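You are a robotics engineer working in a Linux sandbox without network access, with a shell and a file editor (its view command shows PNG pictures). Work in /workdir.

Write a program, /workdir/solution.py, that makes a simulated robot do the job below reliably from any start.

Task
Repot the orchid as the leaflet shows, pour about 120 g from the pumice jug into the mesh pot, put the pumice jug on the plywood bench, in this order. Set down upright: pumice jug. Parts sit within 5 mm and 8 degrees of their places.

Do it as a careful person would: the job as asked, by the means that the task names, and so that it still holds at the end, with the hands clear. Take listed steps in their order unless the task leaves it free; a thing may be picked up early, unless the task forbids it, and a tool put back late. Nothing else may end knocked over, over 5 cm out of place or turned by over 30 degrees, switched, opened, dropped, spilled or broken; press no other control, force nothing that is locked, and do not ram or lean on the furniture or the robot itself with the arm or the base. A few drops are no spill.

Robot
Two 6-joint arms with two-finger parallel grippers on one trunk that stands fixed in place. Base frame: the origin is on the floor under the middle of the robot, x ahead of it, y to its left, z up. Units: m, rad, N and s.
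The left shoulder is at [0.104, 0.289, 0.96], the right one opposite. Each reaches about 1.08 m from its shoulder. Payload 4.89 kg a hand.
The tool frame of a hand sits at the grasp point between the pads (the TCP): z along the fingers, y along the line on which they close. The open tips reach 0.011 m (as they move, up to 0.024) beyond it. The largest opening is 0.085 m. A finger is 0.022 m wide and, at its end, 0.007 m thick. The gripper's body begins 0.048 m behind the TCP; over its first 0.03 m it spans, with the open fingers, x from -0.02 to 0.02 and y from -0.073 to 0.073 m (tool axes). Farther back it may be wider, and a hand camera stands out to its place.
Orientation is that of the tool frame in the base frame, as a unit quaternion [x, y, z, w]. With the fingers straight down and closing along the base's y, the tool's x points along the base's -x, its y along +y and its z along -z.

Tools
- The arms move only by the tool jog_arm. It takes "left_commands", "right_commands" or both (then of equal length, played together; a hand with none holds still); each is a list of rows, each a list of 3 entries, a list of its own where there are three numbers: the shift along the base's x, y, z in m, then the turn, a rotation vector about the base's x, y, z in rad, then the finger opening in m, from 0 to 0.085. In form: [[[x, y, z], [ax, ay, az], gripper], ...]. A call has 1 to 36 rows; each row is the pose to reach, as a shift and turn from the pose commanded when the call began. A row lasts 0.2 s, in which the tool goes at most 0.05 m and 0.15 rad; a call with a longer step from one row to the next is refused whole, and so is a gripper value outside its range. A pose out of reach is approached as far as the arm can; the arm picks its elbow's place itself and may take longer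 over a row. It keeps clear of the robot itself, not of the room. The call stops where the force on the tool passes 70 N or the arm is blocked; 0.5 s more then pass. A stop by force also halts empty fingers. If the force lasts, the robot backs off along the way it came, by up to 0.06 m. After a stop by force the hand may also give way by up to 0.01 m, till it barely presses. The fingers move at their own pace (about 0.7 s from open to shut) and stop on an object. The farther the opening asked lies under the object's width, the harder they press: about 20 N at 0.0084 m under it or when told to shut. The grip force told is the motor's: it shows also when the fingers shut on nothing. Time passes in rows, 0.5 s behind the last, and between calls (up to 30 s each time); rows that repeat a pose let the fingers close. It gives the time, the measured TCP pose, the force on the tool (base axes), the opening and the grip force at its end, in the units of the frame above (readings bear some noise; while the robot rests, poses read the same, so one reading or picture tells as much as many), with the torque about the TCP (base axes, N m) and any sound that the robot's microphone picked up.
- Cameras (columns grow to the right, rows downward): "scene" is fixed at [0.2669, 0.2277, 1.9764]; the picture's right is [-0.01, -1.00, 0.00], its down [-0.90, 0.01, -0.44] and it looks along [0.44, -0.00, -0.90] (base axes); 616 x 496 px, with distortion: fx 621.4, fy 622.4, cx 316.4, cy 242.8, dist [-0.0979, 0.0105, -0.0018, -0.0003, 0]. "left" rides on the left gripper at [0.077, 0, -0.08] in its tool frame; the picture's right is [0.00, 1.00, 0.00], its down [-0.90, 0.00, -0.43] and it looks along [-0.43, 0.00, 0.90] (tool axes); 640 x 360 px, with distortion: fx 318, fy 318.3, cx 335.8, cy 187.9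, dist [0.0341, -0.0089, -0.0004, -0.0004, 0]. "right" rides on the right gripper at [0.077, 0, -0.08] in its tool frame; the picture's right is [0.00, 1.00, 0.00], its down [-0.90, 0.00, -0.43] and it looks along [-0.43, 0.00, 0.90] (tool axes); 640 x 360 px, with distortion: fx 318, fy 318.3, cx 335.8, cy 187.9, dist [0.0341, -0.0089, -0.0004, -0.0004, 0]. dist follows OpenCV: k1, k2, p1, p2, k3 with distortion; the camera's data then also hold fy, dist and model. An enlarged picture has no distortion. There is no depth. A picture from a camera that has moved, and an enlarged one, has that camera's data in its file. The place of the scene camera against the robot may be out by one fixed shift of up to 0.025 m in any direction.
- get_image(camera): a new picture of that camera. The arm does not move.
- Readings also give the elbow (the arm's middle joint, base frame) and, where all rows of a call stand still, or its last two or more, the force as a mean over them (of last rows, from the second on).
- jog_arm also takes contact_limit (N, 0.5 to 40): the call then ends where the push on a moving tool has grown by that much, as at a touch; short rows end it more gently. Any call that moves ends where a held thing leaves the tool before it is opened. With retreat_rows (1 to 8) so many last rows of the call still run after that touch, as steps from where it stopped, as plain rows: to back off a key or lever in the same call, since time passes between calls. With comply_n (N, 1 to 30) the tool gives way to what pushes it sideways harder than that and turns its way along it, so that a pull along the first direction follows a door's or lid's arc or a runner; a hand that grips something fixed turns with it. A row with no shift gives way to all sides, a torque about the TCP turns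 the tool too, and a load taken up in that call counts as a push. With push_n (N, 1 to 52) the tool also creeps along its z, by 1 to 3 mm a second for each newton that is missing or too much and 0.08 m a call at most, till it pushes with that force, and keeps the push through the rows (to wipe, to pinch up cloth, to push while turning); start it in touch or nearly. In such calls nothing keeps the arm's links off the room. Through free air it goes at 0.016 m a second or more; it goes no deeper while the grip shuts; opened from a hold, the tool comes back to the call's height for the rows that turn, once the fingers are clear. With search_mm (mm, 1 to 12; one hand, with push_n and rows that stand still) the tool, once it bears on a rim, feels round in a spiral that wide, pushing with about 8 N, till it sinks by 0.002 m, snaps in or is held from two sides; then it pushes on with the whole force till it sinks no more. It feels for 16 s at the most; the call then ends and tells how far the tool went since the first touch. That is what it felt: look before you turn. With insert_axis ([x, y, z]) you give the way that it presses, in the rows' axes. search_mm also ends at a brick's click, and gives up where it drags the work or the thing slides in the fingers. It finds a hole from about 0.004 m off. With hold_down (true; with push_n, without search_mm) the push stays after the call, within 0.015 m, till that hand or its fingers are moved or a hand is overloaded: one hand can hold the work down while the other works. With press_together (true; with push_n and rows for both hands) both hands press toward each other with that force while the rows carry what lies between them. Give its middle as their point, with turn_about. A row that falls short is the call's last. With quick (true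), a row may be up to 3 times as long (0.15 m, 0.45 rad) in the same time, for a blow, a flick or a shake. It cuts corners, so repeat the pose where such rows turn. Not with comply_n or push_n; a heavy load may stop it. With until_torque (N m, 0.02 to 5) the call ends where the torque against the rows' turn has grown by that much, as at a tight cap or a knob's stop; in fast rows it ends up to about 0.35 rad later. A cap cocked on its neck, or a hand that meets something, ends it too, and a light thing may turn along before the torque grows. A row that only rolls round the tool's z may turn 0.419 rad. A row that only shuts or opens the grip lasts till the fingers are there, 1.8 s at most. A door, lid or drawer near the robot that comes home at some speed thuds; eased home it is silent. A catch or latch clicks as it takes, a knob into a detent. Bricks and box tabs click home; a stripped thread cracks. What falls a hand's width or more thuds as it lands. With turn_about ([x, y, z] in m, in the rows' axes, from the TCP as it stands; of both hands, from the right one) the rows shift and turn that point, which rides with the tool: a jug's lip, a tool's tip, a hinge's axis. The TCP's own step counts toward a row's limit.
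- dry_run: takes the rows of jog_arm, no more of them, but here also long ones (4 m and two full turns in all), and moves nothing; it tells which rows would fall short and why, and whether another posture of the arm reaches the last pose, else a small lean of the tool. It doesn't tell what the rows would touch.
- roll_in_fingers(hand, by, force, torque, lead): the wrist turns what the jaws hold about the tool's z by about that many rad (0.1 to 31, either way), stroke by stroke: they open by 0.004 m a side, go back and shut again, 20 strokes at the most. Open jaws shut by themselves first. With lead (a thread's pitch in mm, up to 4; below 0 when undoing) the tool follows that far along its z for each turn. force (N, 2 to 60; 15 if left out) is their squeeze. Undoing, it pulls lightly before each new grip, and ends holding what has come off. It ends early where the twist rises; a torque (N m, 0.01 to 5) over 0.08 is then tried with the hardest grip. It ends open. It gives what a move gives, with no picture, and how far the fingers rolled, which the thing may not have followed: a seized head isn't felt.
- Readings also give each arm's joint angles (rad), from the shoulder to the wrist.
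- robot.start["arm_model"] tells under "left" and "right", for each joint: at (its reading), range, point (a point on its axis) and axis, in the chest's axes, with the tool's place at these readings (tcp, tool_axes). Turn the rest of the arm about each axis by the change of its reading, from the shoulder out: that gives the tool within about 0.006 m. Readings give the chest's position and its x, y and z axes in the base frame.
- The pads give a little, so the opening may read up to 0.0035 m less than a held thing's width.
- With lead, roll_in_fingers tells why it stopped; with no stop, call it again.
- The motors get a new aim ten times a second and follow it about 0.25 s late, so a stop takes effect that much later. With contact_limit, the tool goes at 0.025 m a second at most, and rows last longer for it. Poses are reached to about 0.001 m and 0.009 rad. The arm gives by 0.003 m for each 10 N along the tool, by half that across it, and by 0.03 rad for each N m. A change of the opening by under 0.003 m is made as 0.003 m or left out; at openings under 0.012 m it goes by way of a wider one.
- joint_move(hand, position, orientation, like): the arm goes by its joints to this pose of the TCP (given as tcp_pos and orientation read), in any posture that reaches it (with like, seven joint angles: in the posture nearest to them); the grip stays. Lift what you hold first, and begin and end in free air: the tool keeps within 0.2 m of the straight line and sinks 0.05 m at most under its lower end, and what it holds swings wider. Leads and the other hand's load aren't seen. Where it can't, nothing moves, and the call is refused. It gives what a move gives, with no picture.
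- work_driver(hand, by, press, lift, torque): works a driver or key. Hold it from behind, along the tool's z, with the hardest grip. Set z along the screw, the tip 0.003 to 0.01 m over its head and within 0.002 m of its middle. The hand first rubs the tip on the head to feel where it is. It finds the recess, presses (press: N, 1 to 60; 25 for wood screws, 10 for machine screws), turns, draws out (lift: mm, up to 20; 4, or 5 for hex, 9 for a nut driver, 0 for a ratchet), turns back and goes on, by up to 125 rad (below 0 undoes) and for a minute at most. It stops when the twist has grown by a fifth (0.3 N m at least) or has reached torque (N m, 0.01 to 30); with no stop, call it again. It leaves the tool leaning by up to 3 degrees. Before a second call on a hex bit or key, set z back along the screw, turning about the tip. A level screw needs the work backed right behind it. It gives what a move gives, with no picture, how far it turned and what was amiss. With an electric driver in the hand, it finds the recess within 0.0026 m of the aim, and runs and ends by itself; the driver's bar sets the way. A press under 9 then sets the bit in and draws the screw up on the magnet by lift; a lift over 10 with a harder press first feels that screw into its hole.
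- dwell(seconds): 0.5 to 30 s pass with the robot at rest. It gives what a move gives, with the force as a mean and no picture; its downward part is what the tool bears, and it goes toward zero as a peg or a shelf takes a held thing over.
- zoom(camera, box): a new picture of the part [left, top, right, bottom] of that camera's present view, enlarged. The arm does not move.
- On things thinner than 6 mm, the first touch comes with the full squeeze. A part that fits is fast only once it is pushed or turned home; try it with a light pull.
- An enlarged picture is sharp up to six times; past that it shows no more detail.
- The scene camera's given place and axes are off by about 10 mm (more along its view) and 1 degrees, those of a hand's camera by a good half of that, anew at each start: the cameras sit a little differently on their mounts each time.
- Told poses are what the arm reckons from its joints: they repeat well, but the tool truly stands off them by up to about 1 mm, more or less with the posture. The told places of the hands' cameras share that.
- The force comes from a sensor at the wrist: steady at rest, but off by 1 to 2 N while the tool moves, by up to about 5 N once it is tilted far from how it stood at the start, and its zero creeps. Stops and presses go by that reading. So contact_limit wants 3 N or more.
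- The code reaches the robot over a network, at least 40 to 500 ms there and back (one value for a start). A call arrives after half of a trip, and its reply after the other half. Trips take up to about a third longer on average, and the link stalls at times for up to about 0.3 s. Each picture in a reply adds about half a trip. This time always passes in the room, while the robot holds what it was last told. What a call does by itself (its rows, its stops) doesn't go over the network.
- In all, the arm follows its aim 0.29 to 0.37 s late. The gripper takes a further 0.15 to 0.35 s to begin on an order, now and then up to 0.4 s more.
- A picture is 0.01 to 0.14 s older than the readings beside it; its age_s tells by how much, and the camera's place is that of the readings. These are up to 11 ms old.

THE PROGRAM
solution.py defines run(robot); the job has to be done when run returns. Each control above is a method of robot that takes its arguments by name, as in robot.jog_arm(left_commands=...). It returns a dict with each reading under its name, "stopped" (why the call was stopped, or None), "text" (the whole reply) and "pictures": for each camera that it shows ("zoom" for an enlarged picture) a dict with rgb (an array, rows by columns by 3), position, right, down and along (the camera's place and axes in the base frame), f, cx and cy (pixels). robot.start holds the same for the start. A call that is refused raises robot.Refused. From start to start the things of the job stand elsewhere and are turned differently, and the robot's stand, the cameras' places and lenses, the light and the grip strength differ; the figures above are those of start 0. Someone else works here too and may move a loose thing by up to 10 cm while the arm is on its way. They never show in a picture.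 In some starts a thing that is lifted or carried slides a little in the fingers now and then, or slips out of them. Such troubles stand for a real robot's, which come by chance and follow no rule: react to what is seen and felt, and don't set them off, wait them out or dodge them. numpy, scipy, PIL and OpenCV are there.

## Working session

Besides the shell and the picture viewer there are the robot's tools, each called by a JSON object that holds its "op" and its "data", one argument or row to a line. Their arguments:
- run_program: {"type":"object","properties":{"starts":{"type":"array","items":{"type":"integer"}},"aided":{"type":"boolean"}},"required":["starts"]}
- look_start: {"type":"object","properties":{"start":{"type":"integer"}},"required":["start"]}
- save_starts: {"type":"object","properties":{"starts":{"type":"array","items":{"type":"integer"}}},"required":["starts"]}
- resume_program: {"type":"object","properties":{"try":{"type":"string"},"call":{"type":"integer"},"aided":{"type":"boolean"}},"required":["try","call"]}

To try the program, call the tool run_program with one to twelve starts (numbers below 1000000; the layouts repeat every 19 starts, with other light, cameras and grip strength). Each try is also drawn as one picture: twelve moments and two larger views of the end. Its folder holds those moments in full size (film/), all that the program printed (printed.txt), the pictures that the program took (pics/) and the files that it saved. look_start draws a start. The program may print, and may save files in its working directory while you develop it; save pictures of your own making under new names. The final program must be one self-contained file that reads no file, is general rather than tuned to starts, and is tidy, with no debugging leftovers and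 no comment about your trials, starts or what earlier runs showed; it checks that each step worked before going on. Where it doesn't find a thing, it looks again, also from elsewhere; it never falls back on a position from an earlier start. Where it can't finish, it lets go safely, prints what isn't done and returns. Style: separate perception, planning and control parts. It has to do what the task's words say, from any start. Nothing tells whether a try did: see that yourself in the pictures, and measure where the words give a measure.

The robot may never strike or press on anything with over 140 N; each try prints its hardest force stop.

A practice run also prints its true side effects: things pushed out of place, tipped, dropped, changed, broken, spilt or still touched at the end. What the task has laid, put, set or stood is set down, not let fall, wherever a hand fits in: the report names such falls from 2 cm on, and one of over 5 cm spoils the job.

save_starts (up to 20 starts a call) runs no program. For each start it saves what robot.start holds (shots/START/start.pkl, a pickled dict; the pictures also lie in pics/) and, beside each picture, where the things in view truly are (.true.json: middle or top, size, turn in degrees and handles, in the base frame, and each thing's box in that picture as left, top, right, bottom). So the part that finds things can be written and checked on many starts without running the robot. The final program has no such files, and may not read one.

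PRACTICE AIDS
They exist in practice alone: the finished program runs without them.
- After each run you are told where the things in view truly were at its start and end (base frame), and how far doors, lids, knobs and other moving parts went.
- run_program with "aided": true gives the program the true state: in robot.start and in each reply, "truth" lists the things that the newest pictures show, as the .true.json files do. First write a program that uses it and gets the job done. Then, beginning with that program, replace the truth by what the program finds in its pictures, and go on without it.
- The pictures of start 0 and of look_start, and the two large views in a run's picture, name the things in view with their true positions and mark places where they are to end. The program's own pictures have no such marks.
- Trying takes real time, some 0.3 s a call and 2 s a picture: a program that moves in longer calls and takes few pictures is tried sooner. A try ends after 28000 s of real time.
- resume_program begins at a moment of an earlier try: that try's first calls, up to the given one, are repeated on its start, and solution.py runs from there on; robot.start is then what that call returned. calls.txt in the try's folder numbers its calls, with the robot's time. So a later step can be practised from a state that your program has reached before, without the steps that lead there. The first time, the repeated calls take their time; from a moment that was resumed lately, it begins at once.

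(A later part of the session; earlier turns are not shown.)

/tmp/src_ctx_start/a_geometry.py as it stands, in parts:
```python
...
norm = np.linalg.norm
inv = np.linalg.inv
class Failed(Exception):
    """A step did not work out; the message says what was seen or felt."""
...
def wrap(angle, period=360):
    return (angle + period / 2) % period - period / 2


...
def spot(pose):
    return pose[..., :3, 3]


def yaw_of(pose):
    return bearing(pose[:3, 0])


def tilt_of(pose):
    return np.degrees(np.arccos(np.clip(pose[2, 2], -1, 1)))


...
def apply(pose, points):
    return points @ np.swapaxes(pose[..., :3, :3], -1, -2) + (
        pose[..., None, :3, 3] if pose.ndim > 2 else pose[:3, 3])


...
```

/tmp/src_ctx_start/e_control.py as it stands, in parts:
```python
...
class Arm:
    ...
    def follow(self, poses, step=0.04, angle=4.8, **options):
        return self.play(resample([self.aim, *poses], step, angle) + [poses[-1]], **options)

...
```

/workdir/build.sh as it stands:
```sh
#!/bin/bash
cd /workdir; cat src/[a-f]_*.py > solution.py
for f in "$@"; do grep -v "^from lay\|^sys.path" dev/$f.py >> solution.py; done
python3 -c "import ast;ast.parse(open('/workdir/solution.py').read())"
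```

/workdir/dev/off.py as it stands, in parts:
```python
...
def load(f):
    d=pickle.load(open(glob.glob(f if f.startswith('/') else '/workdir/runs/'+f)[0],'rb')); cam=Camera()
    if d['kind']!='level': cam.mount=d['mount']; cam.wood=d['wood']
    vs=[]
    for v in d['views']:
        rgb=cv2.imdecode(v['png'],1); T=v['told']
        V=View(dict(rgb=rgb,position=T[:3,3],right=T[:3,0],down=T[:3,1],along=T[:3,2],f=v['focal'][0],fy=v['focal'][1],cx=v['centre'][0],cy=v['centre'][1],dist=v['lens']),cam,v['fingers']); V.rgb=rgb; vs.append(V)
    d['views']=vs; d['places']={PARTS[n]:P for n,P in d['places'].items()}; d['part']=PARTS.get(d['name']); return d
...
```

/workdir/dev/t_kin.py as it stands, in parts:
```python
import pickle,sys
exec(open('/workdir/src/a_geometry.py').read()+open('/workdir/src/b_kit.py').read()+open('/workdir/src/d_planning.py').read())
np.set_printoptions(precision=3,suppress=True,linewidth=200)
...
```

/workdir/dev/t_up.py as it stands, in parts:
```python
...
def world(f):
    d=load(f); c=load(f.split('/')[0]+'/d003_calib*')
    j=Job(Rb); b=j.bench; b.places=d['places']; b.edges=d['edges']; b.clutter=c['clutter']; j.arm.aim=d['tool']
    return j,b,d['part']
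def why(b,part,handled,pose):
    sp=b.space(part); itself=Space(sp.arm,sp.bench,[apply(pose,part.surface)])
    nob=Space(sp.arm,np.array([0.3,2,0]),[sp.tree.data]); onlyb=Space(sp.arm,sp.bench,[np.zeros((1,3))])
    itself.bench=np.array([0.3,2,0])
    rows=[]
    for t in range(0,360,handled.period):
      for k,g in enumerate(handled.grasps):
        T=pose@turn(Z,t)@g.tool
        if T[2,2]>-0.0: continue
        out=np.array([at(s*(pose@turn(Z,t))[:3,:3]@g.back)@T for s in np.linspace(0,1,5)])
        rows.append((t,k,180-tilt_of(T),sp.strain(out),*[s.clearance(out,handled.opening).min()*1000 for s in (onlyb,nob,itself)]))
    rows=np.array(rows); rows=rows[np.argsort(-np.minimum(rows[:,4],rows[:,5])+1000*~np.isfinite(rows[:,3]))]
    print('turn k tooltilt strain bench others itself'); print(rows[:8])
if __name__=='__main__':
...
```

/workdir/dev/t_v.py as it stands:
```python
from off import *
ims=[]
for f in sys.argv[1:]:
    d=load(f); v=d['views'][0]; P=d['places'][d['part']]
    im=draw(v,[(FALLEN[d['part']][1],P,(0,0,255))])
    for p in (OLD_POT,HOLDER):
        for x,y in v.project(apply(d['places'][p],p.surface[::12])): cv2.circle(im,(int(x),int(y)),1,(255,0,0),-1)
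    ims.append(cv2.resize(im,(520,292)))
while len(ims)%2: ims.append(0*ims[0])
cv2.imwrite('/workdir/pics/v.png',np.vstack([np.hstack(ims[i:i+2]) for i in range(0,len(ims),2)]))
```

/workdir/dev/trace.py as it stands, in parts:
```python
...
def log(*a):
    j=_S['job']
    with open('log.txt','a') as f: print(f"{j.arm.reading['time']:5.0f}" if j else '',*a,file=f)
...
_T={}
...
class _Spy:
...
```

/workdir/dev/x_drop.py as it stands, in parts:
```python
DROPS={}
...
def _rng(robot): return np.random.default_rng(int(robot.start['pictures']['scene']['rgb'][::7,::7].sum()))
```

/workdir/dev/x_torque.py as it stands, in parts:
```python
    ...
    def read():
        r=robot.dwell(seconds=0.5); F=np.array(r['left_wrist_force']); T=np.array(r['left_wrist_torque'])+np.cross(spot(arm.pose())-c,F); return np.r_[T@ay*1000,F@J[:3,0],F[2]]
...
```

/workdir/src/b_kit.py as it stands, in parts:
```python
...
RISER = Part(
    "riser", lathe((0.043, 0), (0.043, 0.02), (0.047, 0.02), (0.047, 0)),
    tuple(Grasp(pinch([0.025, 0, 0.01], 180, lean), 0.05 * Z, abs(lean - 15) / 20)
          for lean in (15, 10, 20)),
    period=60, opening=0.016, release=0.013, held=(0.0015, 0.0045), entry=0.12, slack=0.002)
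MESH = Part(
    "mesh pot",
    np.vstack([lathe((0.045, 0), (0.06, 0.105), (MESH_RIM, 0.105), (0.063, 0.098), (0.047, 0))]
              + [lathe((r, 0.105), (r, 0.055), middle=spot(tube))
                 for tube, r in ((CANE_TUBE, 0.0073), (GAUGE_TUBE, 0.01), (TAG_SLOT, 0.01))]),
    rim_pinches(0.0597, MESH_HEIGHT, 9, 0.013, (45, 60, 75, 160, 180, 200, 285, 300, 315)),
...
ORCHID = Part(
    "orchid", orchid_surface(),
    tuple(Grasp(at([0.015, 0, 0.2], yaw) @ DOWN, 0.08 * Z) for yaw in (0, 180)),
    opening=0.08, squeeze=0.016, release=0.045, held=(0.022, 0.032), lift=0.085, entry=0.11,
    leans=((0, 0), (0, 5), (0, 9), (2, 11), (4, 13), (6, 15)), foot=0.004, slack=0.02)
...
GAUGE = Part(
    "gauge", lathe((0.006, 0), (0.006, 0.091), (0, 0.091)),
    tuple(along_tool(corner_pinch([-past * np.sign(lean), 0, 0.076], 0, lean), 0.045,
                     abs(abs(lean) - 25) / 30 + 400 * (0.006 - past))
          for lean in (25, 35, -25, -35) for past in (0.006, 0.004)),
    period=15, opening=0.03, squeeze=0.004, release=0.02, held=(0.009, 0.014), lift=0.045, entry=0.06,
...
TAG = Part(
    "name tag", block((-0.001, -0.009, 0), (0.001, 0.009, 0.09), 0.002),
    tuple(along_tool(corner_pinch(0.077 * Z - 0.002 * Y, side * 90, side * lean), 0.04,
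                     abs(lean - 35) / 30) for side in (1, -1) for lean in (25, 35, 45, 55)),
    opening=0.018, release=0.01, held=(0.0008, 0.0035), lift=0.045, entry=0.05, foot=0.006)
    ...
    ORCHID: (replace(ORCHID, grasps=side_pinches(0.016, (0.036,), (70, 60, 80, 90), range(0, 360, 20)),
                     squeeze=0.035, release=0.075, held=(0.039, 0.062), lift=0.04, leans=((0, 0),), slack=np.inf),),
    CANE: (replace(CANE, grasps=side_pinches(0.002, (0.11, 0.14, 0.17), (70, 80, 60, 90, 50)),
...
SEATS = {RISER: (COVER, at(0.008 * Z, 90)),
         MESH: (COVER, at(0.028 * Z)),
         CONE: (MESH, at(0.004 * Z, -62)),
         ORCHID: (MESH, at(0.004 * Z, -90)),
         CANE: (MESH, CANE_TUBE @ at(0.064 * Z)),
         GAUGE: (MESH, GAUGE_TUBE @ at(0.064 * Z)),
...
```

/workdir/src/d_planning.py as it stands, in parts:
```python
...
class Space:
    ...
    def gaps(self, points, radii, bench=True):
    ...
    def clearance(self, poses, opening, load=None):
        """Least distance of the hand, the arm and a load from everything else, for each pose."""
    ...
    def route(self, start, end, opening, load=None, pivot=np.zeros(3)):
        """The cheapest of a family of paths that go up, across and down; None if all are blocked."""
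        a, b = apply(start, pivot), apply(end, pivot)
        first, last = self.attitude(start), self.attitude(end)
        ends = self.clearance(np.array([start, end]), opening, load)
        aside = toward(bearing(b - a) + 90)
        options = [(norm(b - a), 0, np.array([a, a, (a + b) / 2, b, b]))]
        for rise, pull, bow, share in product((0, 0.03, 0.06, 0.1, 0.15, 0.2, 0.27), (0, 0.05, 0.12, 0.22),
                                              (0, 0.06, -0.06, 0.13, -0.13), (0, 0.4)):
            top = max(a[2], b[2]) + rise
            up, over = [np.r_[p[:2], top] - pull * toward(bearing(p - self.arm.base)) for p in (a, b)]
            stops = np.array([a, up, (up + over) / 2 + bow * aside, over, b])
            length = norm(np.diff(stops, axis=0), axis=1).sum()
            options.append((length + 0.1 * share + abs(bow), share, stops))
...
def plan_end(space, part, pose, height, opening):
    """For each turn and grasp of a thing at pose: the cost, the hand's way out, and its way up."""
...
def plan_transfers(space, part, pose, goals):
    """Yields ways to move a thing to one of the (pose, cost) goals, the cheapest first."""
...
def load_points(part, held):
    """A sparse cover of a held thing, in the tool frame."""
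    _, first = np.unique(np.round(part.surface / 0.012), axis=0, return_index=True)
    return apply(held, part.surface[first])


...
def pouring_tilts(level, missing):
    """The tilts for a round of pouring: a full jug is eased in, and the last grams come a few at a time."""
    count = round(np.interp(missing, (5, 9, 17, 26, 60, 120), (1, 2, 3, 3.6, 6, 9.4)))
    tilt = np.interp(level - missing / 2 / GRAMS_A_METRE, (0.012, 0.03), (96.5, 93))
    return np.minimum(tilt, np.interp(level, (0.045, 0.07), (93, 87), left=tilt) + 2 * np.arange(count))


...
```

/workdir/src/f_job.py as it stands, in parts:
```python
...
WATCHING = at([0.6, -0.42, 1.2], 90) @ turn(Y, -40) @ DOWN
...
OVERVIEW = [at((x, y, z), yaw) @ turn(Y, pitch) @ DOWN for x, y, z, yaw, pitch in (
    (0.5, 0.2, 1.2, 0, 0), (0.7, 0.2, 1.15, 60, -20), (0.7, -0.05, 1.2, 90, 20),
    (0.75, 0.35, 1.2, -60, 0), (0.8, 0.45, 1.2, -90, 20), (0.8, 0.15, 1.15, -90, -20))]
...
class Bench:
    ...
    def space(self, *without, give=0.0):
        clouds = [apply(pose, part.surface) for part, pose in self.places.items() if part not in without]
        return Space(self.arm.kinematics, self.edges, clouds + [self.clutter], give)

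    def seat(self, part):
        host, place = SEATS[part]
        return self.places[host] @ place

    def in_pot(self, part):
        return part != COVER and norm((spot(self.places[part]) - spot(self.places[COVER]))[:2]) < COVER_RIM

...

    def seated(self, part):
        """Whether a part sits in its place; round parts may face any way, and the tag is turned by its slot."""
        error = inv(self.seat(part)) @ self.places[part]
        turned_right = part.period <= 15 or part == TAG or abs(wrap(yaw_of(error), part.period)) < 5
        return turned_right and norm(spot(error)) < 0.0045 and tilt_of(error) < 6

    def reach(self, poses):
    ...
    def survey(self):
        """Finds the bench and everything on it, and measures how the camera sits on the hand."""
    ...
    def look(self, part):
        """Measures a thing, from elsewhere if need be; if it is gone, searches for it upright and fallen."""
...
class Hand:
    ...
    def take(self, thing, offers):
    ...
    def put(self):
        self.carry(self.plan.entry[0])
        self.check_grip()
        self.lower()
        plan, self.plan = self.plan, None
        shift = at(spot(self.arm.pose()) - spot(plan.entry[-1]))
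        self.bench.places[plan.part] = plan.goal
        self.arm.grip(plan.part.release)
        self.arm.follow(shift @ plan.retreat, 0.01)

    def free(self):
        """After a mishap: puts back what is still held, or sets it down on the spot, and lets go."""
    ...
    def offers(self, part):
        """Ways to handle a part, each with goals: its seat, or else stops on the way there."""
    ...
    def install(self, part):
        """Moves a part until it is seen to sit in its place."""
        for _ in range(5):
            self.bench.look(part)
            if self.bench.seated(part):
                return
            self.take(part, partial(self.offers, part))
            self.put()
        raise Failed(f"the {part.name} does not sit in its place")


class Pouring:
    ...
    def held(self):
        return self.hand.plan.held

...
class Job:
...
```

```bash
cd /workdir/dev; cat > t_m.py <<'EOF'
from off import *
for r in sorted(glob.glob('/workdir/runs/0[45]*_start*')):
    out=[]
    for n in ('meshpot','aircone','orchid','cane','gauge','nametag'):
        fs=sorted(glob.glob(r+f'/*look_{n}.pkl'))
        if not fs: continue
        d=pickle.load(open(fs[-1],'rb')); P=d['places']; e=inv(P['cover pot']@SEATS[MESH][1])@P['mesh pot']
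        out.append(f"{norm(spot(e)[:2])*1000:4.1f}/{yaw_of(e):4.1f}")
    if len(out)==6 and '055' not in r: print(r[-12:],*out,sep='  ')
EOF
python3 t_m.py
```

```text
042_start101   0.5/-1.1   0.9/-1.4   0.6/-0.9   0.9/-0.8   0.7/-0.6   0.4/-0.6
042_start103   1.1/ 3.9   1.9/ 3.4   1.7/ 3.8   1.4/ 4.0   1.3/ 3.9   1.2/ 4.1
042_start110   0.5/ 0.8   0.6/ 0.4   0.7/ 0.9   0.4/ 1.0   0.7/ 0.9   0.7/ 0.7
042_start114   0.9/ 1.1   1.1/ 0.6   1.0/ 1.0   0.7/ 0.9   1.1/ 0.9   0.7/ 1.1
043_start115   0.8/-0.0   0.9/-0.3   1.0/-0.1   0.8/-0.4   1.1/-0.3   1.1/-0.2
043_start116   1.2/-0.2   2.0/-0.6   1.8/-0.2   1.9/-0.0   2.2/-0.2   2.6/-0.2
043_start118   0.5/ 0.7   1.2/-0.0   1.4/ 0.2   1.3/-0.4   1.7/-0.3   1.6/-0.4
043_start119   0.4/-0.4   0.9/-0.6   0.9/-0.3   1.0/-0.3   1.2/-0.0   0.8/ 0.0
043_start121   0.3/ 1.1   0.7/ 0.7   0.3/ 1.1   0.3/ 0.3   0.2/ 0.7   0.4/ 0.5
043_start123   2.3/-4.6   2.6/-4.7   2.6/-4.5   2.8/-4.2   2.8/-4.3   2.9/-4.2
043_start136   1.1/ 0.6   1.7/ 0.1   1.4/ 0.5   1.4/ 0.0   1.8/-0.1   1.6/-0.1
051_start201   0.6/ 0.3   0.6/ 0.2   0.4/ 0.3   1.0/ 0.6   1.1/ 0.5   1.0/ 0.7
051_start202   0.9/-0.8   0.9/-1.2   0.9/-1.0   1.4/-1.2   1.7/-1.3   1.7/-1.1
051_start203   0.6/-0.3   0.9/-0.9   0.4/-0.6   0.2/-0.6   0.2/-0.9   0.5/-0.8
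051_start204   1.6/ 3.9   1.8/ 3.4   2.7/ 3.9   2.7/ 3.7   2.7/ 3.7   3.0/ 3.5
051_start206   1.4/ 1.0   1.8/ 0.6   1.9/ 1.1   1.5/ 0.4   1.8/ 0.0   1.9/ 0.1
051_start207   1.2/ 2.1   0.3/ 1.0   0.6/ 1.3   1.1/ 1.3   0.7/ 1.2   1.0/ 1.5
053_start153   0.5/-0.4   1.1/-1.0   4.9/-2.5   5.1/-3.1   4.6/-3.1   4.7/-2.9
053_start154   0.7/ 0.1   0.7/-0.2   0.9/ 0.2   1.1/-0.1   1.1/-0.2   0.8/-0.2
053_start170   1.0/ 1.2   1.1/ 0.8   0.8/ 1.0   0.4/ 0.8   1.0/ 0.4   0.8/ 0.5
053_start179   0.5/ 0.4   0.5/ 0.0   0.7/ 0.1   0.5/ 0.2   0.4/ 0.4   0.9/ 0.8
```

```bash
cd /workdir; python3 - <<'EOF'
f=open('src/f_job.py').read()
f=f.replace('''    def seated(self, part):
        """Whether a part sits in its place; round parts may face any way, and the tag is turned by its slot."""
        error = inv(self.seat(part)) @ self.places[part]
        turned_right = part.period <= 15 or part == TAG or abs(wrap(yaw_of(error), part.period)) < 5
        return turned_right and norm(spot(error)) < 0.0045 and tilt_of(error) < 6
''','''    def seated(self, part, leeway=1.0):
        """Whether a part sits in its place; round parts may face any way, and the tag is turned by its slot."""
        error = inv(self.seat(part)) @ self.places[part]
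        turned_right = part.period <= 15 or part == TAG or abs(wrap(yaw_of(error), part.period)) < 5 * leeway
        return turned_right and norm(spot(error)) < 0.0045 * leeway and tilt_of(error) < 6

    def move(self, part, goal):
        """Notes that a thing has been put down; what sits in it has come along."""
        change = goal @ inv(self.places[part])
        for other, (host, _) in SEATS.items():
            if host == part and self.in_pot(other) and other not in (RISER, MESH):
                self.places[other] = change @ self.places[other]
        self.places[part] = goal
''')
f=f.replace("        self.bench.places[plan.part] = plan.goal\n","        self.bench.move(plan.part, plan.goal)\n")
f=f.replace('''        """Moves a part until it is seen to sit in its place."""
        for _ in range(5):
            self.bench.look(part)
            if self.bench.seated(part):
                return
            self.take(part, partial(self.offers, part))
            self.put()
        raise Failed(f"the {part.name} does not sit in its place")
''','''        """Moves a part until it is seen to sit in its place. The mesh pot bears the others, so it is set closer."""
        for leeway in (0.45, 0.45, 0.45, 0.8, 0.8) if part == MESH else (1,) * 5:
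            self.bench.look(part)
            if self.bench.seated(part, leeway):
                break
            self.take(part, partial(self.offers, part))
            self.put()
        else:
            raise Failed(f"the {part.name} does not sit in its place")
        if SEATS[part][0] == MESH and not self.bench.seated(MESH, 0.8):
            self.install(MESH)
''')
f=f.replace("            if host == part and self.in_pot(other) and other not in (RISER, MESH):","            if host == part and self.in_pot(other):")
open('src/f_job.py','w').write(f)
d=open('src/d_planning.py').read()
d=d.replace("(5, 9, 17, 26, 60, 120), (1, 2, 3, 3.6, 6, 9.4)","(5, 12, 22, 34, 60, 120), (1, 1.5, 2.5, 3.5, 6, 9.4)")
open('src/d_planning.py','w').write(d)
EOF
cat > dev/x_fall.py <<'EOF'

def run(robot):
    _T.update({t['name']:t for t in robot.start.get('truth') or []}); rng=_rng(robot)
    robot=_Spy(robot); job=Job(robot); b=job.bench; h=job.hand; arm=job.arm
    job.watcher.follow([WATCHING]); arm.follow(OVERVIEW[:1]); b.survey(); res=[]
    for part in SEATS:
        if part in WHICH: DROPS[part]=rng.uniform(*WHICH[part])
        for k in range(3):
            try: h.install(part); res.append(part.name+f' ok{k}'); break
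            except Failed as f: h.free()
        else:
            res.append(part.name+' FAILED')
            if part==MESH: break
    print(res)
WHICH={ORCHID:(0.42,0.55),GAUGE:(0.2,0.5)}
EOF
cat > dev/ls.sh <<'EOF'
#!/bin/bash
# compact log from the first drop or mishap on
for f in "$@"; do echo "== $f"; awk '/DROPPED|MISHAP|MISSED/{p=1} /SEAT.*True/{if(p)print; p=0} p' /workdir/runs/$f/log.txt | grep -v "  held\|TRUE.*meas-true\|dropped on purpose\|  lowered.*feels 2 " | awk '/MISSED/{if(m++>0)next} /TRUE/{if(t==$NF)next; t=$NF} !/MISSED|TRUE/{m=0} {print}' | sed 's/ tool \[.*\] yaw/ yaw/; s/  */ /g' | cut -c1-130; done
EOF
chmod +x dev/ls.sh; ./build.sh trace x_drop x_fall
```

```text
(no output)
```

{"op": "run_program", "data": {
  "starts": [1,3,5,8,12,14],
  "aided": true
}}

```text
start 1: the program ran to its end; ended at 1044 s after 273 calls; force stops 0; side effects: none; picture: runs/056_start1/film.png
truly, at the start (base frame, m): pot riser middle [0.619, 0.126, 0.75], turned -97.0 degrees; mesh pot middle [0.782, 0.061, 0.793], turned 93.0 degrees; air cone middle [0.621, 0.257, 0.764], turned -49.0 degrees; potbound orchid middle [0.742, 0.499, 0.869], turned -90.0 degrees; green cane middle [0.638, 0.448, 0.846], turned -90.0 degrees; water level gauge middle [0.635, 0.401, 0.791], turned -90.0 degrees; yellow name tag middle [0.636, 0.351, 0.791], turned -90.0 degrees; pumice jug middle [0.62, -0.018, 0.803], turned -82.0 degrees; plywood bench top [0.86, -0.079, 0.74], turned -90.0 degrees; green riser middle [0.65, -0.206, 0.807], turned -90.0 degrees; red riser middle [0.65, -0.154, 0.784], turned -90.0 degrees; outgrown clear pot middle [0.742, 0.494, 0.776], turned -90.0 degrees; blue riser middle [0.65, -0.258, 0.799], turned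 -90.0 degrees; glazed cover pot middle [0.78, 0.261, 0.798], turned -90.0 degrees
truly, at the end (base frame, m): mesh pot middle [0.782, 0.259, 0.821], turned -92.0 degrees; air cone middle [0.783, 0.26, 0.796], turned -52.0 degrees; potbound orchid middle [0.877, 0.353, 0.8], turned -112.0 degrees; green cane middle [0.829, 0.258, 0.932], turned -97.0 degrees; water level gauge middle [0.759, 0.221, 0.877], turned -92.0 degrees; yellow name tag middle [0.76, 0.303, 0.887], turned -154.0 degrees; pumice jug middle [0.62, -0.018, 0.803], turned -82.0 degrees; plywood bench top [0.86, -0.079, 0.74], turned -90.0 degrees; glazed cover pot middle [0.78, 0.261, 0.798], turned -90.0 degrees; outgrown clear pot middle [0.728, 0.514, 0.776], turned -121.0 degrees; leaflet middle [1.045, 0.345, 0.873], turned -101.0 degrees; yellow riser middle [0.65, -0.31, 0.792], turned -90.0 degrees; pressure gauge middle [0.65, -0.362, 0.771], turned -90.0 degrees; blue riser middle [0.65, -0.258, 0.799], turned -90.0 degrees; nozzle strainer middle [0.65, -0.439, 0.759], turned -90.0 degrees; nozzle strainer middle [0.65, -0.484, 0.759], turned -90.0 degrees
['riser ok0', 'mesh pot ok0', 'air cone ok0', 'orchid FAILED', 'cane ok0', 'gauge ok1', 'name tag ok0']

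start 3: the program ran to its end; ended at 825 s after 230 calls; force stops 0; side effects: none; picture: runs/056_start3/film.png
truly, at the start (base frame, m): pot riser middle [0.538, 0.013, 0.75], turned 180.0 degrees; mesh pot middle [0.756, -0.029, 0.793], turned 69.0 degrees; air cone middle [0.592, 0.475, 0.764], turned -160.0 degrees; potbound orchid middle [0.728, 0.379, 0.869], turned -61.0 degrees; green cane middle [0.588, 0.349, 0.846], turned -90.0 degrees; water level gauge middle [0.585, 0.301, 0.791], turned -90.0 degrees; yellow name tag middle [0.586, 0.251, 0.791], turned -90.0 degrees; pumice jug middle [0.578, -0.152, 0.803], turned 20.0 degrees; plywood bench top [0.81, -0.179, 0.74], turned -90.0 degrees; green riser middle [0.6, -0.306, 0.807], turned -90.0 degrees; red riser middle [0.6, -0.254, 0.784], turned -90.0 degrees; blue riser middle [0.6, -0.358, 0.799], turned -90.0 degrees
truly, at the end (base frame, m): mesh pot middle [0.731, 0.159, 0.821], turned -91.0 degrees; air cone middle [0.731, 0.158, 0.796], turned -157.0 degrees; potbound orchid middle [0.806, 0.399, 0.764], turned -59.0 degrees; green cane middle [0.78, 0.16, 0.932], turned -93.0 degrees; water level gauge middle [0.709, 0.119, 0.877], turned -80.0 degrees; yellow name tag middle [0.708, 0.202, 0.887], turned -153.0 degrees; pumice jug middle [0.578, -0.152, 0.803], turned 20.0 degrees; plywood bench top [0.81, -0.179, 0.74], turned -90.0 degrees; glazed cover pot middle [0.729, 0.161, 0.798], turned -90.0 degrees; outgrown clear pot middle [0.681, 0.301, 0.776], turned -36.0 degrees; leaflet middle [1.027, 0.178, 0.873], turned -93.0 degrees; blue riser middle [0.6, -0.358, 0.799], turned -90.0 degrees; yellow riser middle [0.6, -0.41, 0.792], turned -90.0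 degrees; green riser middle [0.6, -0.306, 0.807], turned -90.0 degrees; pressure gauge middle [0.6, -0.462, 0.771], turned -90.0 degrees; red riser middle [0.6, -0.254, 0.784], turned -90.0 degrees
['riser ok0', 'mesh pot ok0', 'air cone ok0', 'orchid FAILED', 'cane ok0', 'gauge ok1', 'name tag ok0']

start 5: the program ran to its end; ended at 750 s after 219 calls; force stops 0; side effects: rp old pot tipped; picture: runs/056_start5/film.png
truly, at the start (base frame, m): pot riser middle [0.55, -0.034, 0.75], turned 100.0 degrees; mesh pot middle [0.784, -0.007, 0.793], turned -177.0 degrees; air cone middle [0.647, 0.148, 0.764], turned -56.0 degrees; potbound orchid middle [0.736, 0.34, 0.869], turned -72.0 degrees; green cane middle [0.638, 0.349, 0.846], turned -90.0 degrees; water level gauge middle [0.635, 0.301, 0.791], turned -90.0 degrees; yellow name tag middle [0.636, 0.251, 0.791], turned -90.0 degrees; pumice jug middle [0.735, -0.147, 0.803], turned 6.0 degrees; plywood bench top [0.86, -0.179, 0.74], turned -90.0 degrees; green riser middle [0.65, -0.306, 0.807], turned -90.0 degrees; red riser middle [0.65, -0.254, 0.784], turned -90.0 degrees; blue riser middle [0.65, -0.358, 0.799], turned -90.0 degrees; yellow riser middle [0.65, -0.41, 0.792], turned -90.0 degrees
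truly, at the end (base frame, m): mesh pot middle [0.78, 0.162, 0.821], turned -90.0 degrees; air cone middle [0.779, 0.163, 0.796], turned -87.0 degrees; potbound orchid middle [0.688, 0.404, 0.762], turned -175.0 degrees; green cane middle [0.827, 0.161, 0.932], turned -88.0 degrees; water level gauge middle [0.758, 0.122, 0.877], turned -78.0 degrees; yellow name tag middle [0.756, 0.204, 0.887], turned -152.0 degrees; pumice jug middle [0.735, -0.147, 0.803], turned 6.0 degrees; plywood bench top [0.86, -0.179, 0.74], turned -90.0 degrees; glazed cover pot middle [0.775, 0.164, 0.798], turned -90.0 degrees; outgrown clear pot middle [0.731, 0.262, 0.776], turned -132.0 degrees; leaflet middle [0.993, 0.219, 0.873], turned -97.0 degrees; blue riser middle [0.65, -0.358, 0.799], turned -90.0 degrees; yellow riser middle [0.65, -0.41, 0.792], turned -90.0 degrees; green riser middle [0.65, -0.306, 0.807], turned -90.0 degrees; pressure gauge middle [0.65, -0.462, 0.771], turned -90.0 degrees; red riser middle [0.65, -0.254, 0.784], turned -90.0 degrees
['riser ok0', 'mesh pot ok0', 'air cone ok0', 'orchid FAILED', 'cane ok0', 'gauge ok1', 'name tag ok0']

start 8: the program ran to its end; ended at 825 s after 239 calls; force stops 0; side effects: rp old pot tipped; picture: runs/056_start8/film.png
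truly, at the start (base frame, m): pot riser middle [0.501, 0.01, 0.75], turned -35.0 degrees; mesh pot middle [0.708, -0.065, 0.793], turned 175.0 degrees; air cone middle [0.483, 0.226, 0.764], turned -15.0 degrees; potbound orchid middle [0.763, 0.454, 0.869], turned -80.0 degrees; green cane middle [0.538, 0.399, 0.846], turned -90.0 degrees; water level gauge middle [0.535, 0.351, 0.791], turned -90.0 degrees; yellow name tag middle [0.536, 0.301, 0.791], turned -90.0 degrees; pumice jug middle [0.694, 0.069, 0.803], turned -1.0 degrees; outgrown clear pot middle [0.764, 0.45, 0.776], turned -80.0 degrees; red riser middle [0.55, -0.204, 0.784], turned -90.0 degrees; green riser middle [0.55, -0.256, 0.807], turned -90.0 degrees; glazed cover pot middle [0.68, 0.211, 0.798], turned -90.0 degrees; blue riser middle [0.55, -0.308, 0.799], turned -90.0 degrees
truly, at the end (base frame, m): mesh pot middle [0.68, 0.211, 0.821], turned -90.0 degrees; air cone middle [0.679, 0.21, 0.796], turned -5.0 degrees; potbound orchid middle [0.855, 0.455, 0.762], turned 110.0 degrees; green cane middle [0.729, 0.214, 0.932], turned -71.0 degrees; water level gauge middle [0.659, 0.17, 0.877], turned -89.0 degrees; yellow name tag middle [0.656, 0.254, 0.887], turned -152.0 degrees; pumice jug middle [0.694, 0.069, 0.803], turned -1.0 degrees; plywood bench top [0.76, -0.129, 0.74], turned -90.0 degrees; glazed cover pot middle [0.68, 0.211, 0.798], turned -90.0 degrees; outgrown clear pot middle [0.719, 0.486, 0.776], turned 3.0 degrees; leaflet middle [0.965, 0.161, 0.873], turned -82.0 degrees; yellow riser middle [0.55, -0.36, 0.792], turned -90.0 degrees; blue riser middle [0.55, -0.308, 0.799], turned -90.0 degrees; pressure gauge middle [0.55, -0.412, 0.771], turned -90.0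 degrees; green riser middle [0.55, -0.256, 0.807], turned -90.0 degrees; nozzle strainer middle [0.55, -0.489, 0.759], turned -90.0 degrees
['riser ok0', 'mesh pot ok0', 'air cone ok0', 'orchid FAILED', 'cane ok0', 'gauge ok1', 'name tag ok0']

start 12: the program ran to its end; ended at 1019 s after 298 calls; force stops 0; side effects: none; picture: runs/056_start12/film.png
truly, at the start (base frame, m): pot riser middle [0.701, 0.029, 0.75], turned -34.0 degrees; mesh pot middle [0.856, -0.013, 0.793], turned -172.0 degrees; air cone middle [0.791, 0.28, 0.764], turned 96.0 degrees; potbound orchid middle [0.964, 0.358, 0.869], turned -88.0 degrees; green cane middle [0.738, 0.349, 0.846], turned -90.0 degrees; water level gauge middle [0.735, 0.301, 0.791], turned -90.0 degrees; yellow name tag middle [0.736, 0.251, 0.791], turned -90.0 degrees; pumice jug middle [0.722, -0.144, 0.803], turned -85.0 degrees; plywood bench top [0.96, -0.179, 0.74], turned -90.0 degrees; green riser middle [0.75, -0.306, 0.807], turned -90.0 degrees
truly, at the end (base frame, m): mesh pot middle [0.879, 0.159, 0.821], turned -92.0 degrees; air cone middle [0.879, 0.16, 0.796], turned 48.0 degrees; potbound orchid middle [0.969, 0.139, 0.762], turned 10.0 degrees; green cane middle [0.928, 0.159, 0.932], turned -95.0 degrees; water level gauge middle [0.857, 0.119, 0.877], turned -91.0 degrees; yellow name tag middle [0.857, 0.201, 0.887], turned -154.0 degrees; pumice jug middle [0.722, -0.144, 0.803], turned -85.0 degrees; plywood bench top [0.96, -0.179, 0.74], turned -90.0 degrees; glazed cover pot middle [0.88, 0.161, 0.798], turned -90.0 degrees; outgrown clear pot middle [0.971, 0.377, 0.776], turned -90.0 degrees; leaflet middle [1.168, 0.042, 0.873], turned -83.0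 degrees; blue riser middle [0.75, -0.358, 0.799], turned -90.0 degrees; yellow riser middle [0.75, -0.41, 0.792], turned -90.0 degrees; green riser middle [0.75, -0.306, 0.807], turned -90.0 degrees; pressure gauge middle [0.75, -0.462, 0.771], turned -90.0 degrees
['riser ok0', 'mesh pot ok0', 'air cone ok0', 'orchid FAILED', 'cane ok0', 'gauge ok1', 'name tag ok0']

start 14: the program ran to its end; ended at 850 s after 259 calls; force stops 0; side effects: rp old pot tipped; picture: runs/056_start14/film.png
truly, at the start (base frame, m): pot riser middle [0.668, 0.067, 0.75], turned -65.0 degrees; mesh pot middle [0.88, 0.016, 0.793], turned -90.0 degrees; air cone middle [0.666, 0.181, 0.764], turned 46.0 degrees; potbound orchid middle [0.846, 0.405, 0.869], turned -87.0 degrees; green cane middle [0.688, 0.399, 0.846], turned -90.0 degrees; water level gauge middle [0.685, 0.351, 0.791], turned -90.0 degrees; yellow name tag middle [0.686, 0.301, 0.791], turned -90.0 degrees; pumice jug middle [0.688, -0.08, 0.803], turned 88.0 degrees; plywood bench top [0.91, -0.129, 0.74], turned -90.0 degrees; green riser middle [0.7, -0.256, 0.807], turned -90.0 degrees; red riser middle [0.7, -0.204, 0.784], turned -90.0 degrees; blue riser middle [0.7, -0.308, 0.799], turned -90.0 degrees; yellow riser middle [0.7, -0.36, 0.792], turned -90.0 degrees
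truly, at the end (base frame, m): mesh pot middle [0.832, 0.213, 0.821], turned -90.0 degrees; air cone middle [0.833, 0.212, 0.796], turned 47.0 degrees; potbound orchid middle [0.878, 0.463, 0.762], turned 145.0 degrees; green cane middle [0.879, 0.213, 0.932], turned -96.0 degrees; water level gauge middle [0.959, 0.091, 0.746], turned -151.0 degrees; yellow name tag middle [0.81, 0.255, 0.887], turned -152.0 degrees; pumice jug middle [0.688, -0.08, 0.803], turned 88.0 degrees; plywood bench top [0.91, -0.129, 0.74], turned -90.0 degrees; glazed cover pot middle [0.83, 0.211, 0.798], turned -90.0 degrees; outgrown clear pot middle [0.752, 0.32, 0.776], turned 66.0 degrees; leaflet middle [1.073, 0.203, 0.873], turned -86.0 degrees; yellow riser middle [0.7, -0.36, 0.792], turned -90.0 degrees; blue riser middle [0.7, -0.308, 0.799], turned -90.0 degrees; pressure gauge middle [0.7, -0.412, 0.771], turned -90.0 degrees; green riser middle [0.7, -0.256, 0.807], turned -90.0 degrees
['riser ok0', 'mesh pot ok0', 'air cone ok0', 'orchid FAILED', 'cane ok0', 'gauge FAILED', 'name tag ok0']
```

```bash
cd /workdir; for s in 1 3 12; do dev/ls.sh 056_start$s | head -24; done; dev/ls.sh 056_start14 | sed -n '/DROPPED gauge/,$p' | head -16
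```

```text
== 056_start1
 230 MISSED mesh pot [782.3 61.3 740.2] yaw -176.8 tilt 0.0 su 0.33 0.36 0.18
 278 search mesh pot [711.3 113.2 740.3] yaw -176.0 tilt 0.0 su 0.48
 292 look mesh pot [712.0 113.3 740.2] yaw -176.2 tilt 0.0 su 0.84
 312 took mesh pot w 0.0044 F 19.1 yaw -106.1 tilt 171.2
 352 look mesh pot [779.2 261.5 768.6] yaw 4.1 tilt 0.0 su 0.78 SEAT [-0.7 0.5 0.4] 4.1 True
 493 DROPPED orchid 0.47 [756.4 408.2 912.8] yaw -90.6 tilt 0.3
 520 MISSED orchid [741.4 495.4 740.0] yaw -90.0 tilt 0.3 su 0.30 0.32 0.30
 520 TRUE orchid mid err [-135.3 145.6 67.5] tilt 76 at [97.1 92. 59.9]
 584 search orchid [850.9 375.2 744.4] yaw -15.3 tilt 0.2 su 0.23
 605 MISSED orchid [850.9 375.2 744.4] yaw -15.3 tilt 0.2 su 0.29 0.30 0.30
 626 search fallen orchid [770.3 414.4 763.0] yaw -111.5 tilt 74.5 su 0.41
 675 look orchid [769.1 414.4 765.7] yaw -111.8 tilt 75.6 su 0.43
 675 MISHAP there is no way to move the orchid | w 0.0853 [836.4 248.1 1052.3] yaw -121.4 tilt 175.2 None
 732 look orchid [769.2 414.6 765.8] yaw -111.8 tilt 75.7 su 0.44
 732 MISHAP there is no way to move the orchid | w 0.0853 [836.6 247.7 1053.1] yaw -121.0 tilt 175.2 None
 775 look cane [635.0 451.1 746.3] yaw 4.0 tilt 2.1 su 0.95
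 792 took cane w 0.0068 F 22.0 yaw -175.9 tilt 178.0
 835 lowered cane feels 10 [ 2.1 -2.6 -0.9] tilt 0
 855 look cane [829.2 257.6 832.2] yaw 10.0 tilt 0.1 su 0.99 0.78 SEAT [ 0.2 -0. -0.3] -3.1 True
 899 DROPPED gauge 0.24 [635.5 401.6 878.7] yaw 0.0 tilt 0.3
 919 look gauge [635.5 400.6 746.4] yaw 0.0 tilt 0.2 su 0.90
 942 took gauge w 0.0119 F 16.3 yaw -89.9 tilt 154.9
 973 look gauge [759.0 221.0 832.3] yaw 0.0 tilt 0.0 su 0.83 0.81 SEAT [-0.5 0.4 0.2] 2.3 True
== 056_start3
 368 DROPPED orchid 0.48 [730.3 293.8 912.3] yaw -72.2 tilt 0.2
 391 MISSED orchid [730.2 375.3 739.5] yaw -60.9 tilt 0.3 su 0.34 0.31 0.30
 391 TRUE orchid mid err [-77.9 -21. 103. ] tilt 94 at [ 76.3 238.5 24.4]
 444 search orchid [807.1 406.3 743.6] yaw 39.6 tilt 1.1 su 0.26
 463 MISSED orchid [807.1 406.3 743.6] yaw 39.6 tilt 1.1 su 0.28 0.30 0.33
 484 search fallen orchid [694.0 327.4 766.3] yaw -59.5 tilt 91.4 su 0.51
 528 look orchid [696.5 328.8 770.0] yaw -59.7 tilt 93.4 su 0.54
 528 MISHAP there is no way to move the orchid | w 0.0853 [775.6 359.2 1059.8] yaw -119.4 tilt 174.7 None
 582 look orchid [696.1 329.4 767.9] yaw -59.8 tilt 92.8 su 0.60
 582 MISHAP there is no way to move the orchid | w 0.0853 [765.7 337.1 1001.5] yaw -119.1 tilt 175.3 None
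 623 look cane [584.8 350.3 745.1] yaw 2.0 tilt 2.1 su 0.93
 639 took cane w 0.0067 F 39.7 yaw -177.9 tilt 178.1
 668 look cane [777.4 157.0 831.5] yaw 14.0 tilt 1.8 su 0.96 0.79 SEAT [-0.5 -0.4 -0.2] -0.3 True
 702 DROPPED gauge 0.23 [585.4 300.7 877.8] yaw -0.4 tilt 0.1
 718 look gauge [585.4 299.8 746.0] yaw 0.0 tilt 0.2 su 0.92
 739 took gauge w 0.0115 F 27.5 yaw -90.0 tilt 154.9
 767 look gauge [708.7 118.3 832.2] yaw 0.0 tilt 0.2 su 0.89 0.72 SEAT [-0.6 -0.3 0.6] 0.9 True
== 056_start12
 323 DROPPED orchid 0.51 [921.9 256.5 912.8] yaw -89.8 tilt 8.9
 346 MISSED orchid [965.4 354.3 740.2] yaw -87.6 tilt 0.5 su 0.18 0.24 0.28
 346 TRUE orchid mid err [ -4.7 218.6 105.7] tilt 96 at [ 89.3 -21.8 22.1]
 396 search orchid [1200.3 -5.5 743.9] yaw 0.0 tilt 0.0 su 0.00
 422 MISSED orchid [1200.3 -5.5 743.9] yaw 0.0 tilt 0.0 su 0.21 0.21 0.23
 451 search fallen orchid [948.1 -25.4 762.3] yaw -0.6 tilt 74.6 su 0.20
 482 MISSED orchid [948.1 -25.4 762.3] yaw -0.6 tilt 74.6 su 0.26
 527 search orchid [1194.0 68.0 743.9] yaw -26.0 tilt 0.0 su 0.00
 551 MISSED orchid [1194.0 68.0 743.9] yaw -26.0 tilt 0.0 su 0.19 0.23 0.18
 578 search fallen orchid [1372.1 549.5 756.1] yaw -27.8 tilt 56.5 su 0.42
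 614 MISSED orchid [1372.1 549.5 756.1] yaw -27.8 tilt 56.5 su 0.19
 614 MISHAP the orchid is not to be found | w 0.0853 [1076.4 438.4 998.5] yaw 107.2 tilt 125.4 None
 636 MISSED orchid [965.4 354.3 740.2] yaw -87.6 tilt 0.5 su 0.19 0.21 0.20
 685 search orchid [1200.0 80.0 743.9] yaw -12.0 tilt 0.0 su 0.00
 711 MISSED orchid [1200.0 80.0 743.9] yaw -12.0 tilt 0.0 su 0.22 0.28 0.16
 738 search fallen orchid [948.3 265.4 767.9] yaw 160.3 tilt 67.4 su 0.22
 793 look orchid [951.9 265.4 775.2] yaw 10.2 tilt 95.9 su 0.41
 793 MISHAP there is no way to move the orchid | w 0.0853 [891.4 138.5 1072.6] yaw -129.0 tilt 161.4 None
 812 look cane [735.3 350.8 746.1] yaw 4.0 tilt 1.9 su 0.87
 827 took cane w 0.0067 F 28.5 yaw 168.3 tilt 161.7
 844 lowered cane feels 4 [-1.6 0.3 -0.9] tilt 0
 864 look cane [924.6 157.0 831.7] yaw -1.6 tilt 1.8 su 0.79 0.81 0.83 0.63 SEAT [-1.1 -0.1 -0.1] 0.0 True
 898 DROPPED gauge 0.21 [735.1 300.4 878.3] yaw -0.3 tilt 0.3
 607 DROPPED gauge 0.46 [723.9 295.2 921.9] yaw 0.3 tilt 0.2
 625 look gauge [694.3 343.2 743.7] yaw -0.1 tilt 3.6 su 0.49 0.52 0.62
 640 near gauge [696.2 345.0 743.6] yaw -0.1 tilt 3.6 0.46
 648 took gauge w 0.012 F 31.5 yaw -43.8 tilt 155.9
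 710 lowered gauge feels 11 [-2.3 2.7 8.7] tilt 0
 728 look gauge [797.7 183.2 830.9] yaw 14.0 tilt 0.6 su 0.70 0.84 SEAT [-13.3 9.9 -0.8] -1.2 False
 728 TRUE gauge mid err [-161.5 92.6 130.3] tilt 90 at [ 129.3 -120.1 6.1]
 742 MISHAP the gauge is not in the hand | w 0.004 [783.3 180.7 924.0] yaw -165.6 tilt 154.8 None
 757 look gauge [790.0 183.0 832.2] yaw 14.0 tilt 4.1 su 0.62 0.63 0.63 0.83 SEAT [-20.9 9.6 0.6] -1.1 False
 764 NOT THERE gauge [792.0 187.4 832.1] yaw 14.0 tilt 4.1 0.64
 775 look gauge [788.9 184.5 830.4] yaw 13.9 tilt 2.9 su 0.57 0.59 0.73 0.81 SEAT [-22.1 11.1 -1.4] -1.1 False
 788 MISHAP the gauge is not in the hand | w 0.0036 [778.7 184.3 924.3] yaw -165.4 tilt 157.7 None
 803 look name tag [685.9 301.6 745.1] yaw -178.2 tilt 0.5 su 0.88
 823 took name tag w 0.0021 F 37.1 yaw -88.2 tilt 144.7
 850 look name tag [810.5 254.7 842.0] yaw 127.5 tilt 0.4 su 0.84 0.79 SEAT [-0.6 -0.6 0.3] 9.2 True
```

```bash
cd /workdir/dev; F=$(for s in 1 3 12; do ls /workdir/runs/056_start$s/*look_orchid* | tail -1 | sed 's#/workdir/runs/##'; done); python3 t_v.py $F; sed -i 's/print(rows\[:8\])/print(rows[:3])/' t_up.py; python3 t_up.py $F
```

```text
== 056_start1/d032_look_orchid.pkl [769.2 414.6 765.8] yaw -111.8 tilt 75.7 edges [516.  640.  740.1]
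cost 0.09675312836359269
turn k tooltilt strain bench others itself
[[ 0.  92.  16.4  0.  17.5 19.6 13. ]
 [ 0.  93.  16.4  0.  17.5 19.6 13. ]
 [ 0.  95.  21.5  0.  14.  14.  13. ]]
goals 24 [1, 2, 3, 1, 2, 3, 4, 1, 1, 3, 3, 2, 2, 4, 4, 2, 2, 3, 3, 2, 2, 4, 4, 2, 0]
== 056_start3/d027_look_orchid.pkl [696.1 329.4 767.9] yaw -59.8 tilt 92.8 edges [468.  532.  739.6]
cost 6.732401655238762
turn k tooltilt strain bench others itself
[[  0.  115.   35.9   0.   10.4   1.5  13.1]
 [  0.  114.   35.9   0.   10.4   1.5  12.8]
 [  0.  112.   27.2   0.   11.1  -1.5  13. ]]
goals 24 [2, 2, 3, 2, 2, 3, 4, 3, 2, 3, 3, 2, 2, 4, 4, 3, 2, 2, 3, 2, 2, 3, 4, 3, 0]
== 056_start12/d033_look_orchid.pkl [951.9 265.4 775.2] yaw 10.2 tilt 95.9 edges [612.  532.  739.9]
cost inf
turn k tooltilt strain bench others itself
[[  0.   47.    6.4   0.9  25.9  -6.7  13. ]
 [  0.   46.    6.4   0.9  25.9  -6.7  13. ]
 [  0.   57.   49.1   0.   -1.6 -18.4   5. ]]
goals 24 [2, 2, 3, 2, 2, 3, 4, 3, 2, 3, 3, 2, 2, 4, 4, 3, 2, 3, 3, 2, 2, 4, 5, 3, 0]
```

View /workdir/pics/v.png

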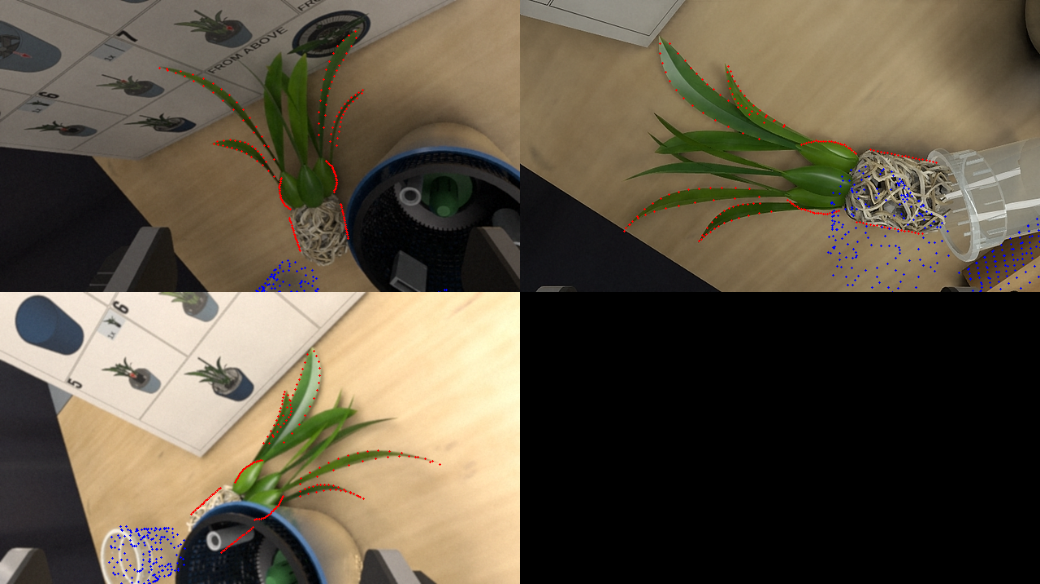

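```bash
cd /workdir/dev; cat > t_dbg4.py <<'EOF'
from t_cover import *
j,b,part=world(sys.argv[1]); P=b.places[part]; sp=b.space(part)
for h,goals in j.hand.offers(part):
    t=time.time(); tk=plan_end(sp,h,P,h.lift,h.opening)[0]
    print('handling',len(h.grasps),'takes',np.isfinite(tk).sum(),'goals',len(goals))
    if not np.isfinite(tk).any(): continue
    for plan in islice(plan_transfers(sp,h,P,goals),4):
        L=load_points(h, plan.held)
        a=sp.route(plan.lift[-1], plan.entry[0], h.held[1], L,spot(plan.held)) is not None
        w=b.space().route(j.arm.aim,plan.approach[0],h.opening) is not None
        print('  ',fmt(plan.lift[0]),'->',fmt(plan.entry[-1]),a,w,sp.clearance(np.array([plan.lift[-1],plan.entry[0]]),h.held[1],L)*1000,b.space().clearance(np.array([j.arm.aim,plan.approach[0]]),h.opening)*1000,round(time.time()-t))
EOF
python3 t_dbg4.py 056_start1/d032*; python3 t_dbg4.py 056_start3/d027*
```

```text
handling 2 takes 0 goals 24
handling 144 takes 14 goals 24
   [800.5 399.0 784.8] yaw -39.4 tilt 158.3 -> [649.4 160.0 774.6] yaw -50.0 tilt 120.0 False True [-3.3 30. ] [30. 22.] 12
   [800.5 399.0 784.8] yaw -39.4 tilt 158.3 -> [624.4 160.0 774.6] yaw -50.0 tilt 120.0 False True [-3.3 30. ] [30. 22.] 21
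   [800.5 399.0 784.8] yaw -39.4 tilt 158.3 -> [624.4 190.0 774.6] yaw -50.0 tilt 120.0 False True [-3.3 30. ] [30. 22.] 30
handling 2 takes 0 goals 1
handling 144 takes 14 goals 1
handling 2 takes 0 goals 4
handling 144 takes 14 goals 4
   [796.7 401.4 783.7] yaw -36.6 tilt 163.5 -> [738.0 112.1 780.5] yaw 150.3 tilt 163.5 False True [-3.3 30. ] [30. 30.] 16
   [796.7 401.4 783.7] yaw -36.6 tilt 163.5 -> [777.4 80.8 780.5] yaw 149.4 tilt 163.5 False True [-3.3 30. ] [30. 30.] 32
   [796.7 401.4 783.7] yaw -36.6 tilt 163.5 -> [736.3 78.8 780.5] yaw 147.9 tilt 163.5 False True [-3.3 30. ] [30. 30.] 46
   [793.0 403.3 781.9] yaw -33.9 tilt 163.6 -> [742.0 110.6 778.7] yaw 153.0 tilt 163.6 False True [-3.3 30. ] [30.  28.8] 62
handling 2 takes 0 goals 24
handling 144 takes 2 goals 24
   [731.0 346.8 775.9] yaw 39.3 tilt 144.1 -> [597.9 46.7 774.1] yaw 10.0 tilt 120.0 False True [-2.6 30. ] [30.  24.1] 10
   [731.0 346.8 775.9] yaw 39.3 tilt 144.1 -> [572.9 46.7 774.1] yaw 10.0 tilt 120.0 False True [-2.6 30. ] [30.  24.1] 19
   [731.0 346.8 775.9] yaw 39.3 tilt 144.1 -> [572.9 76.7 774.1] yaw 10.0 tilt 120.0 False True [-2.6 30. ] [30.  24.1] 28
handling 2 takes 0 goals 1
handling 144 takes 2 goals 1
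handling 2 takes 0 goals 4
handling 144 takes 2 goals 4
   [731.0 346.8 775.9] yaw 39.3 tilt 144.1 -> [759.2 -90.5 786.1] yaw 152.5 tilt 144.1 False True [-2.6 30. ] [30.  24.1] 13
   [731.0 346.8 775.9] yaw 39.3 tilt 144.1 -> [719.3 -60.4 786.1] yaw 152.5 tilt 144.1 False True [-2.6 30. ] [30.  24.1] 25
   [731.0 346.8 775.9] yaw 39.3 tilt 144.1 -> [760.8 -58.2 786.1] yaw 154.3 tilt 144.1 False True [-2.6 19.8] [30.  24.1] 37
```

```bash
cd /workdir; python3 - <<'EOF'
k=open('src/b_kit.py').read()
k=k.replace("held=(0.039, 0.062), lift=0.04,","held=(0.039, 0.062), lift=0.11,")
open('src/b_kit.py','w').write(k)
d=open('src/d_planning.py').read()
d=d.replace('''        a, b = apply(start, pivot), apply(end, pivot)
        first, last''','''        a, b = apply(start, pivot), apply(end, pivot)
        if load is not None:
            load = load[self.gaps(apply(start, load)[:, None], 0.004) > 0]      # without what touches already
        first, last''')
open('src/d_planning.py','w').write(d)
EOF
cd dev; python3 t_dbg4.py 056_start1/d032* | head -5; python3 t_dbg4.py 056_start3/d027* | head -5; python3 t_dbg4.py 055_start5/d029* | head -5
```

```text
handling 2 takes 0 goals 24
handling 144 takes 14 goals 24
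   [800.5 399.0 784.8] yaw -39.4 tilt 158.3 -> [649.4 160.0 774.6] yaw -50.0 tilt 120.0 False True [-2.8 30. ] [30. 22.] 9
   [800.5 399.0 784.8] yaw -39.4 tilt 158.3 -> [624.4 160.0 774.6] yaw -50.0 tilt 120.0 False True [-2.8 30. ] [30. 22.] 15
   [800.5 399.0 784.8] yaw -39.4 tilt 158.3 -> [624.4 190.0 774.6] yaw -50.0 tilt 120.0 False True [-2.8 30. ] [30. 22.] 21
handling 2 takes 0 goals 24
handling 144 takes 2 goals 24
   [731.0 346.8 775.9] yaw 39.3 tilt 144.1 -> [597.9 46.7 774.1] yaw 10.0 tilt 120.0 True True [30. 30.] [30.  24.1] 1
   [731.0 346.8 775.9] yaw 39.3 tilt 144.1 -> [572.9 46.7 774.1] yaw 10.0 tilt 120.0 True True [30. 30.] [30.  24.1] 2
   [731.0 346.8 775.9] yaw 39.3 tilt 144.1 -> [572.9 76.7 774.1] yaw 10.0 tilt 120.0 True True [30. 30.] [30.  24.1] 2
handling 2 takes 0 goals 24
handling 144 takes 4 goals 24
handling 2 takes 0 goals 1
handling 144 takes 4 goals 1
handling 2 takes 0 goals 4
```

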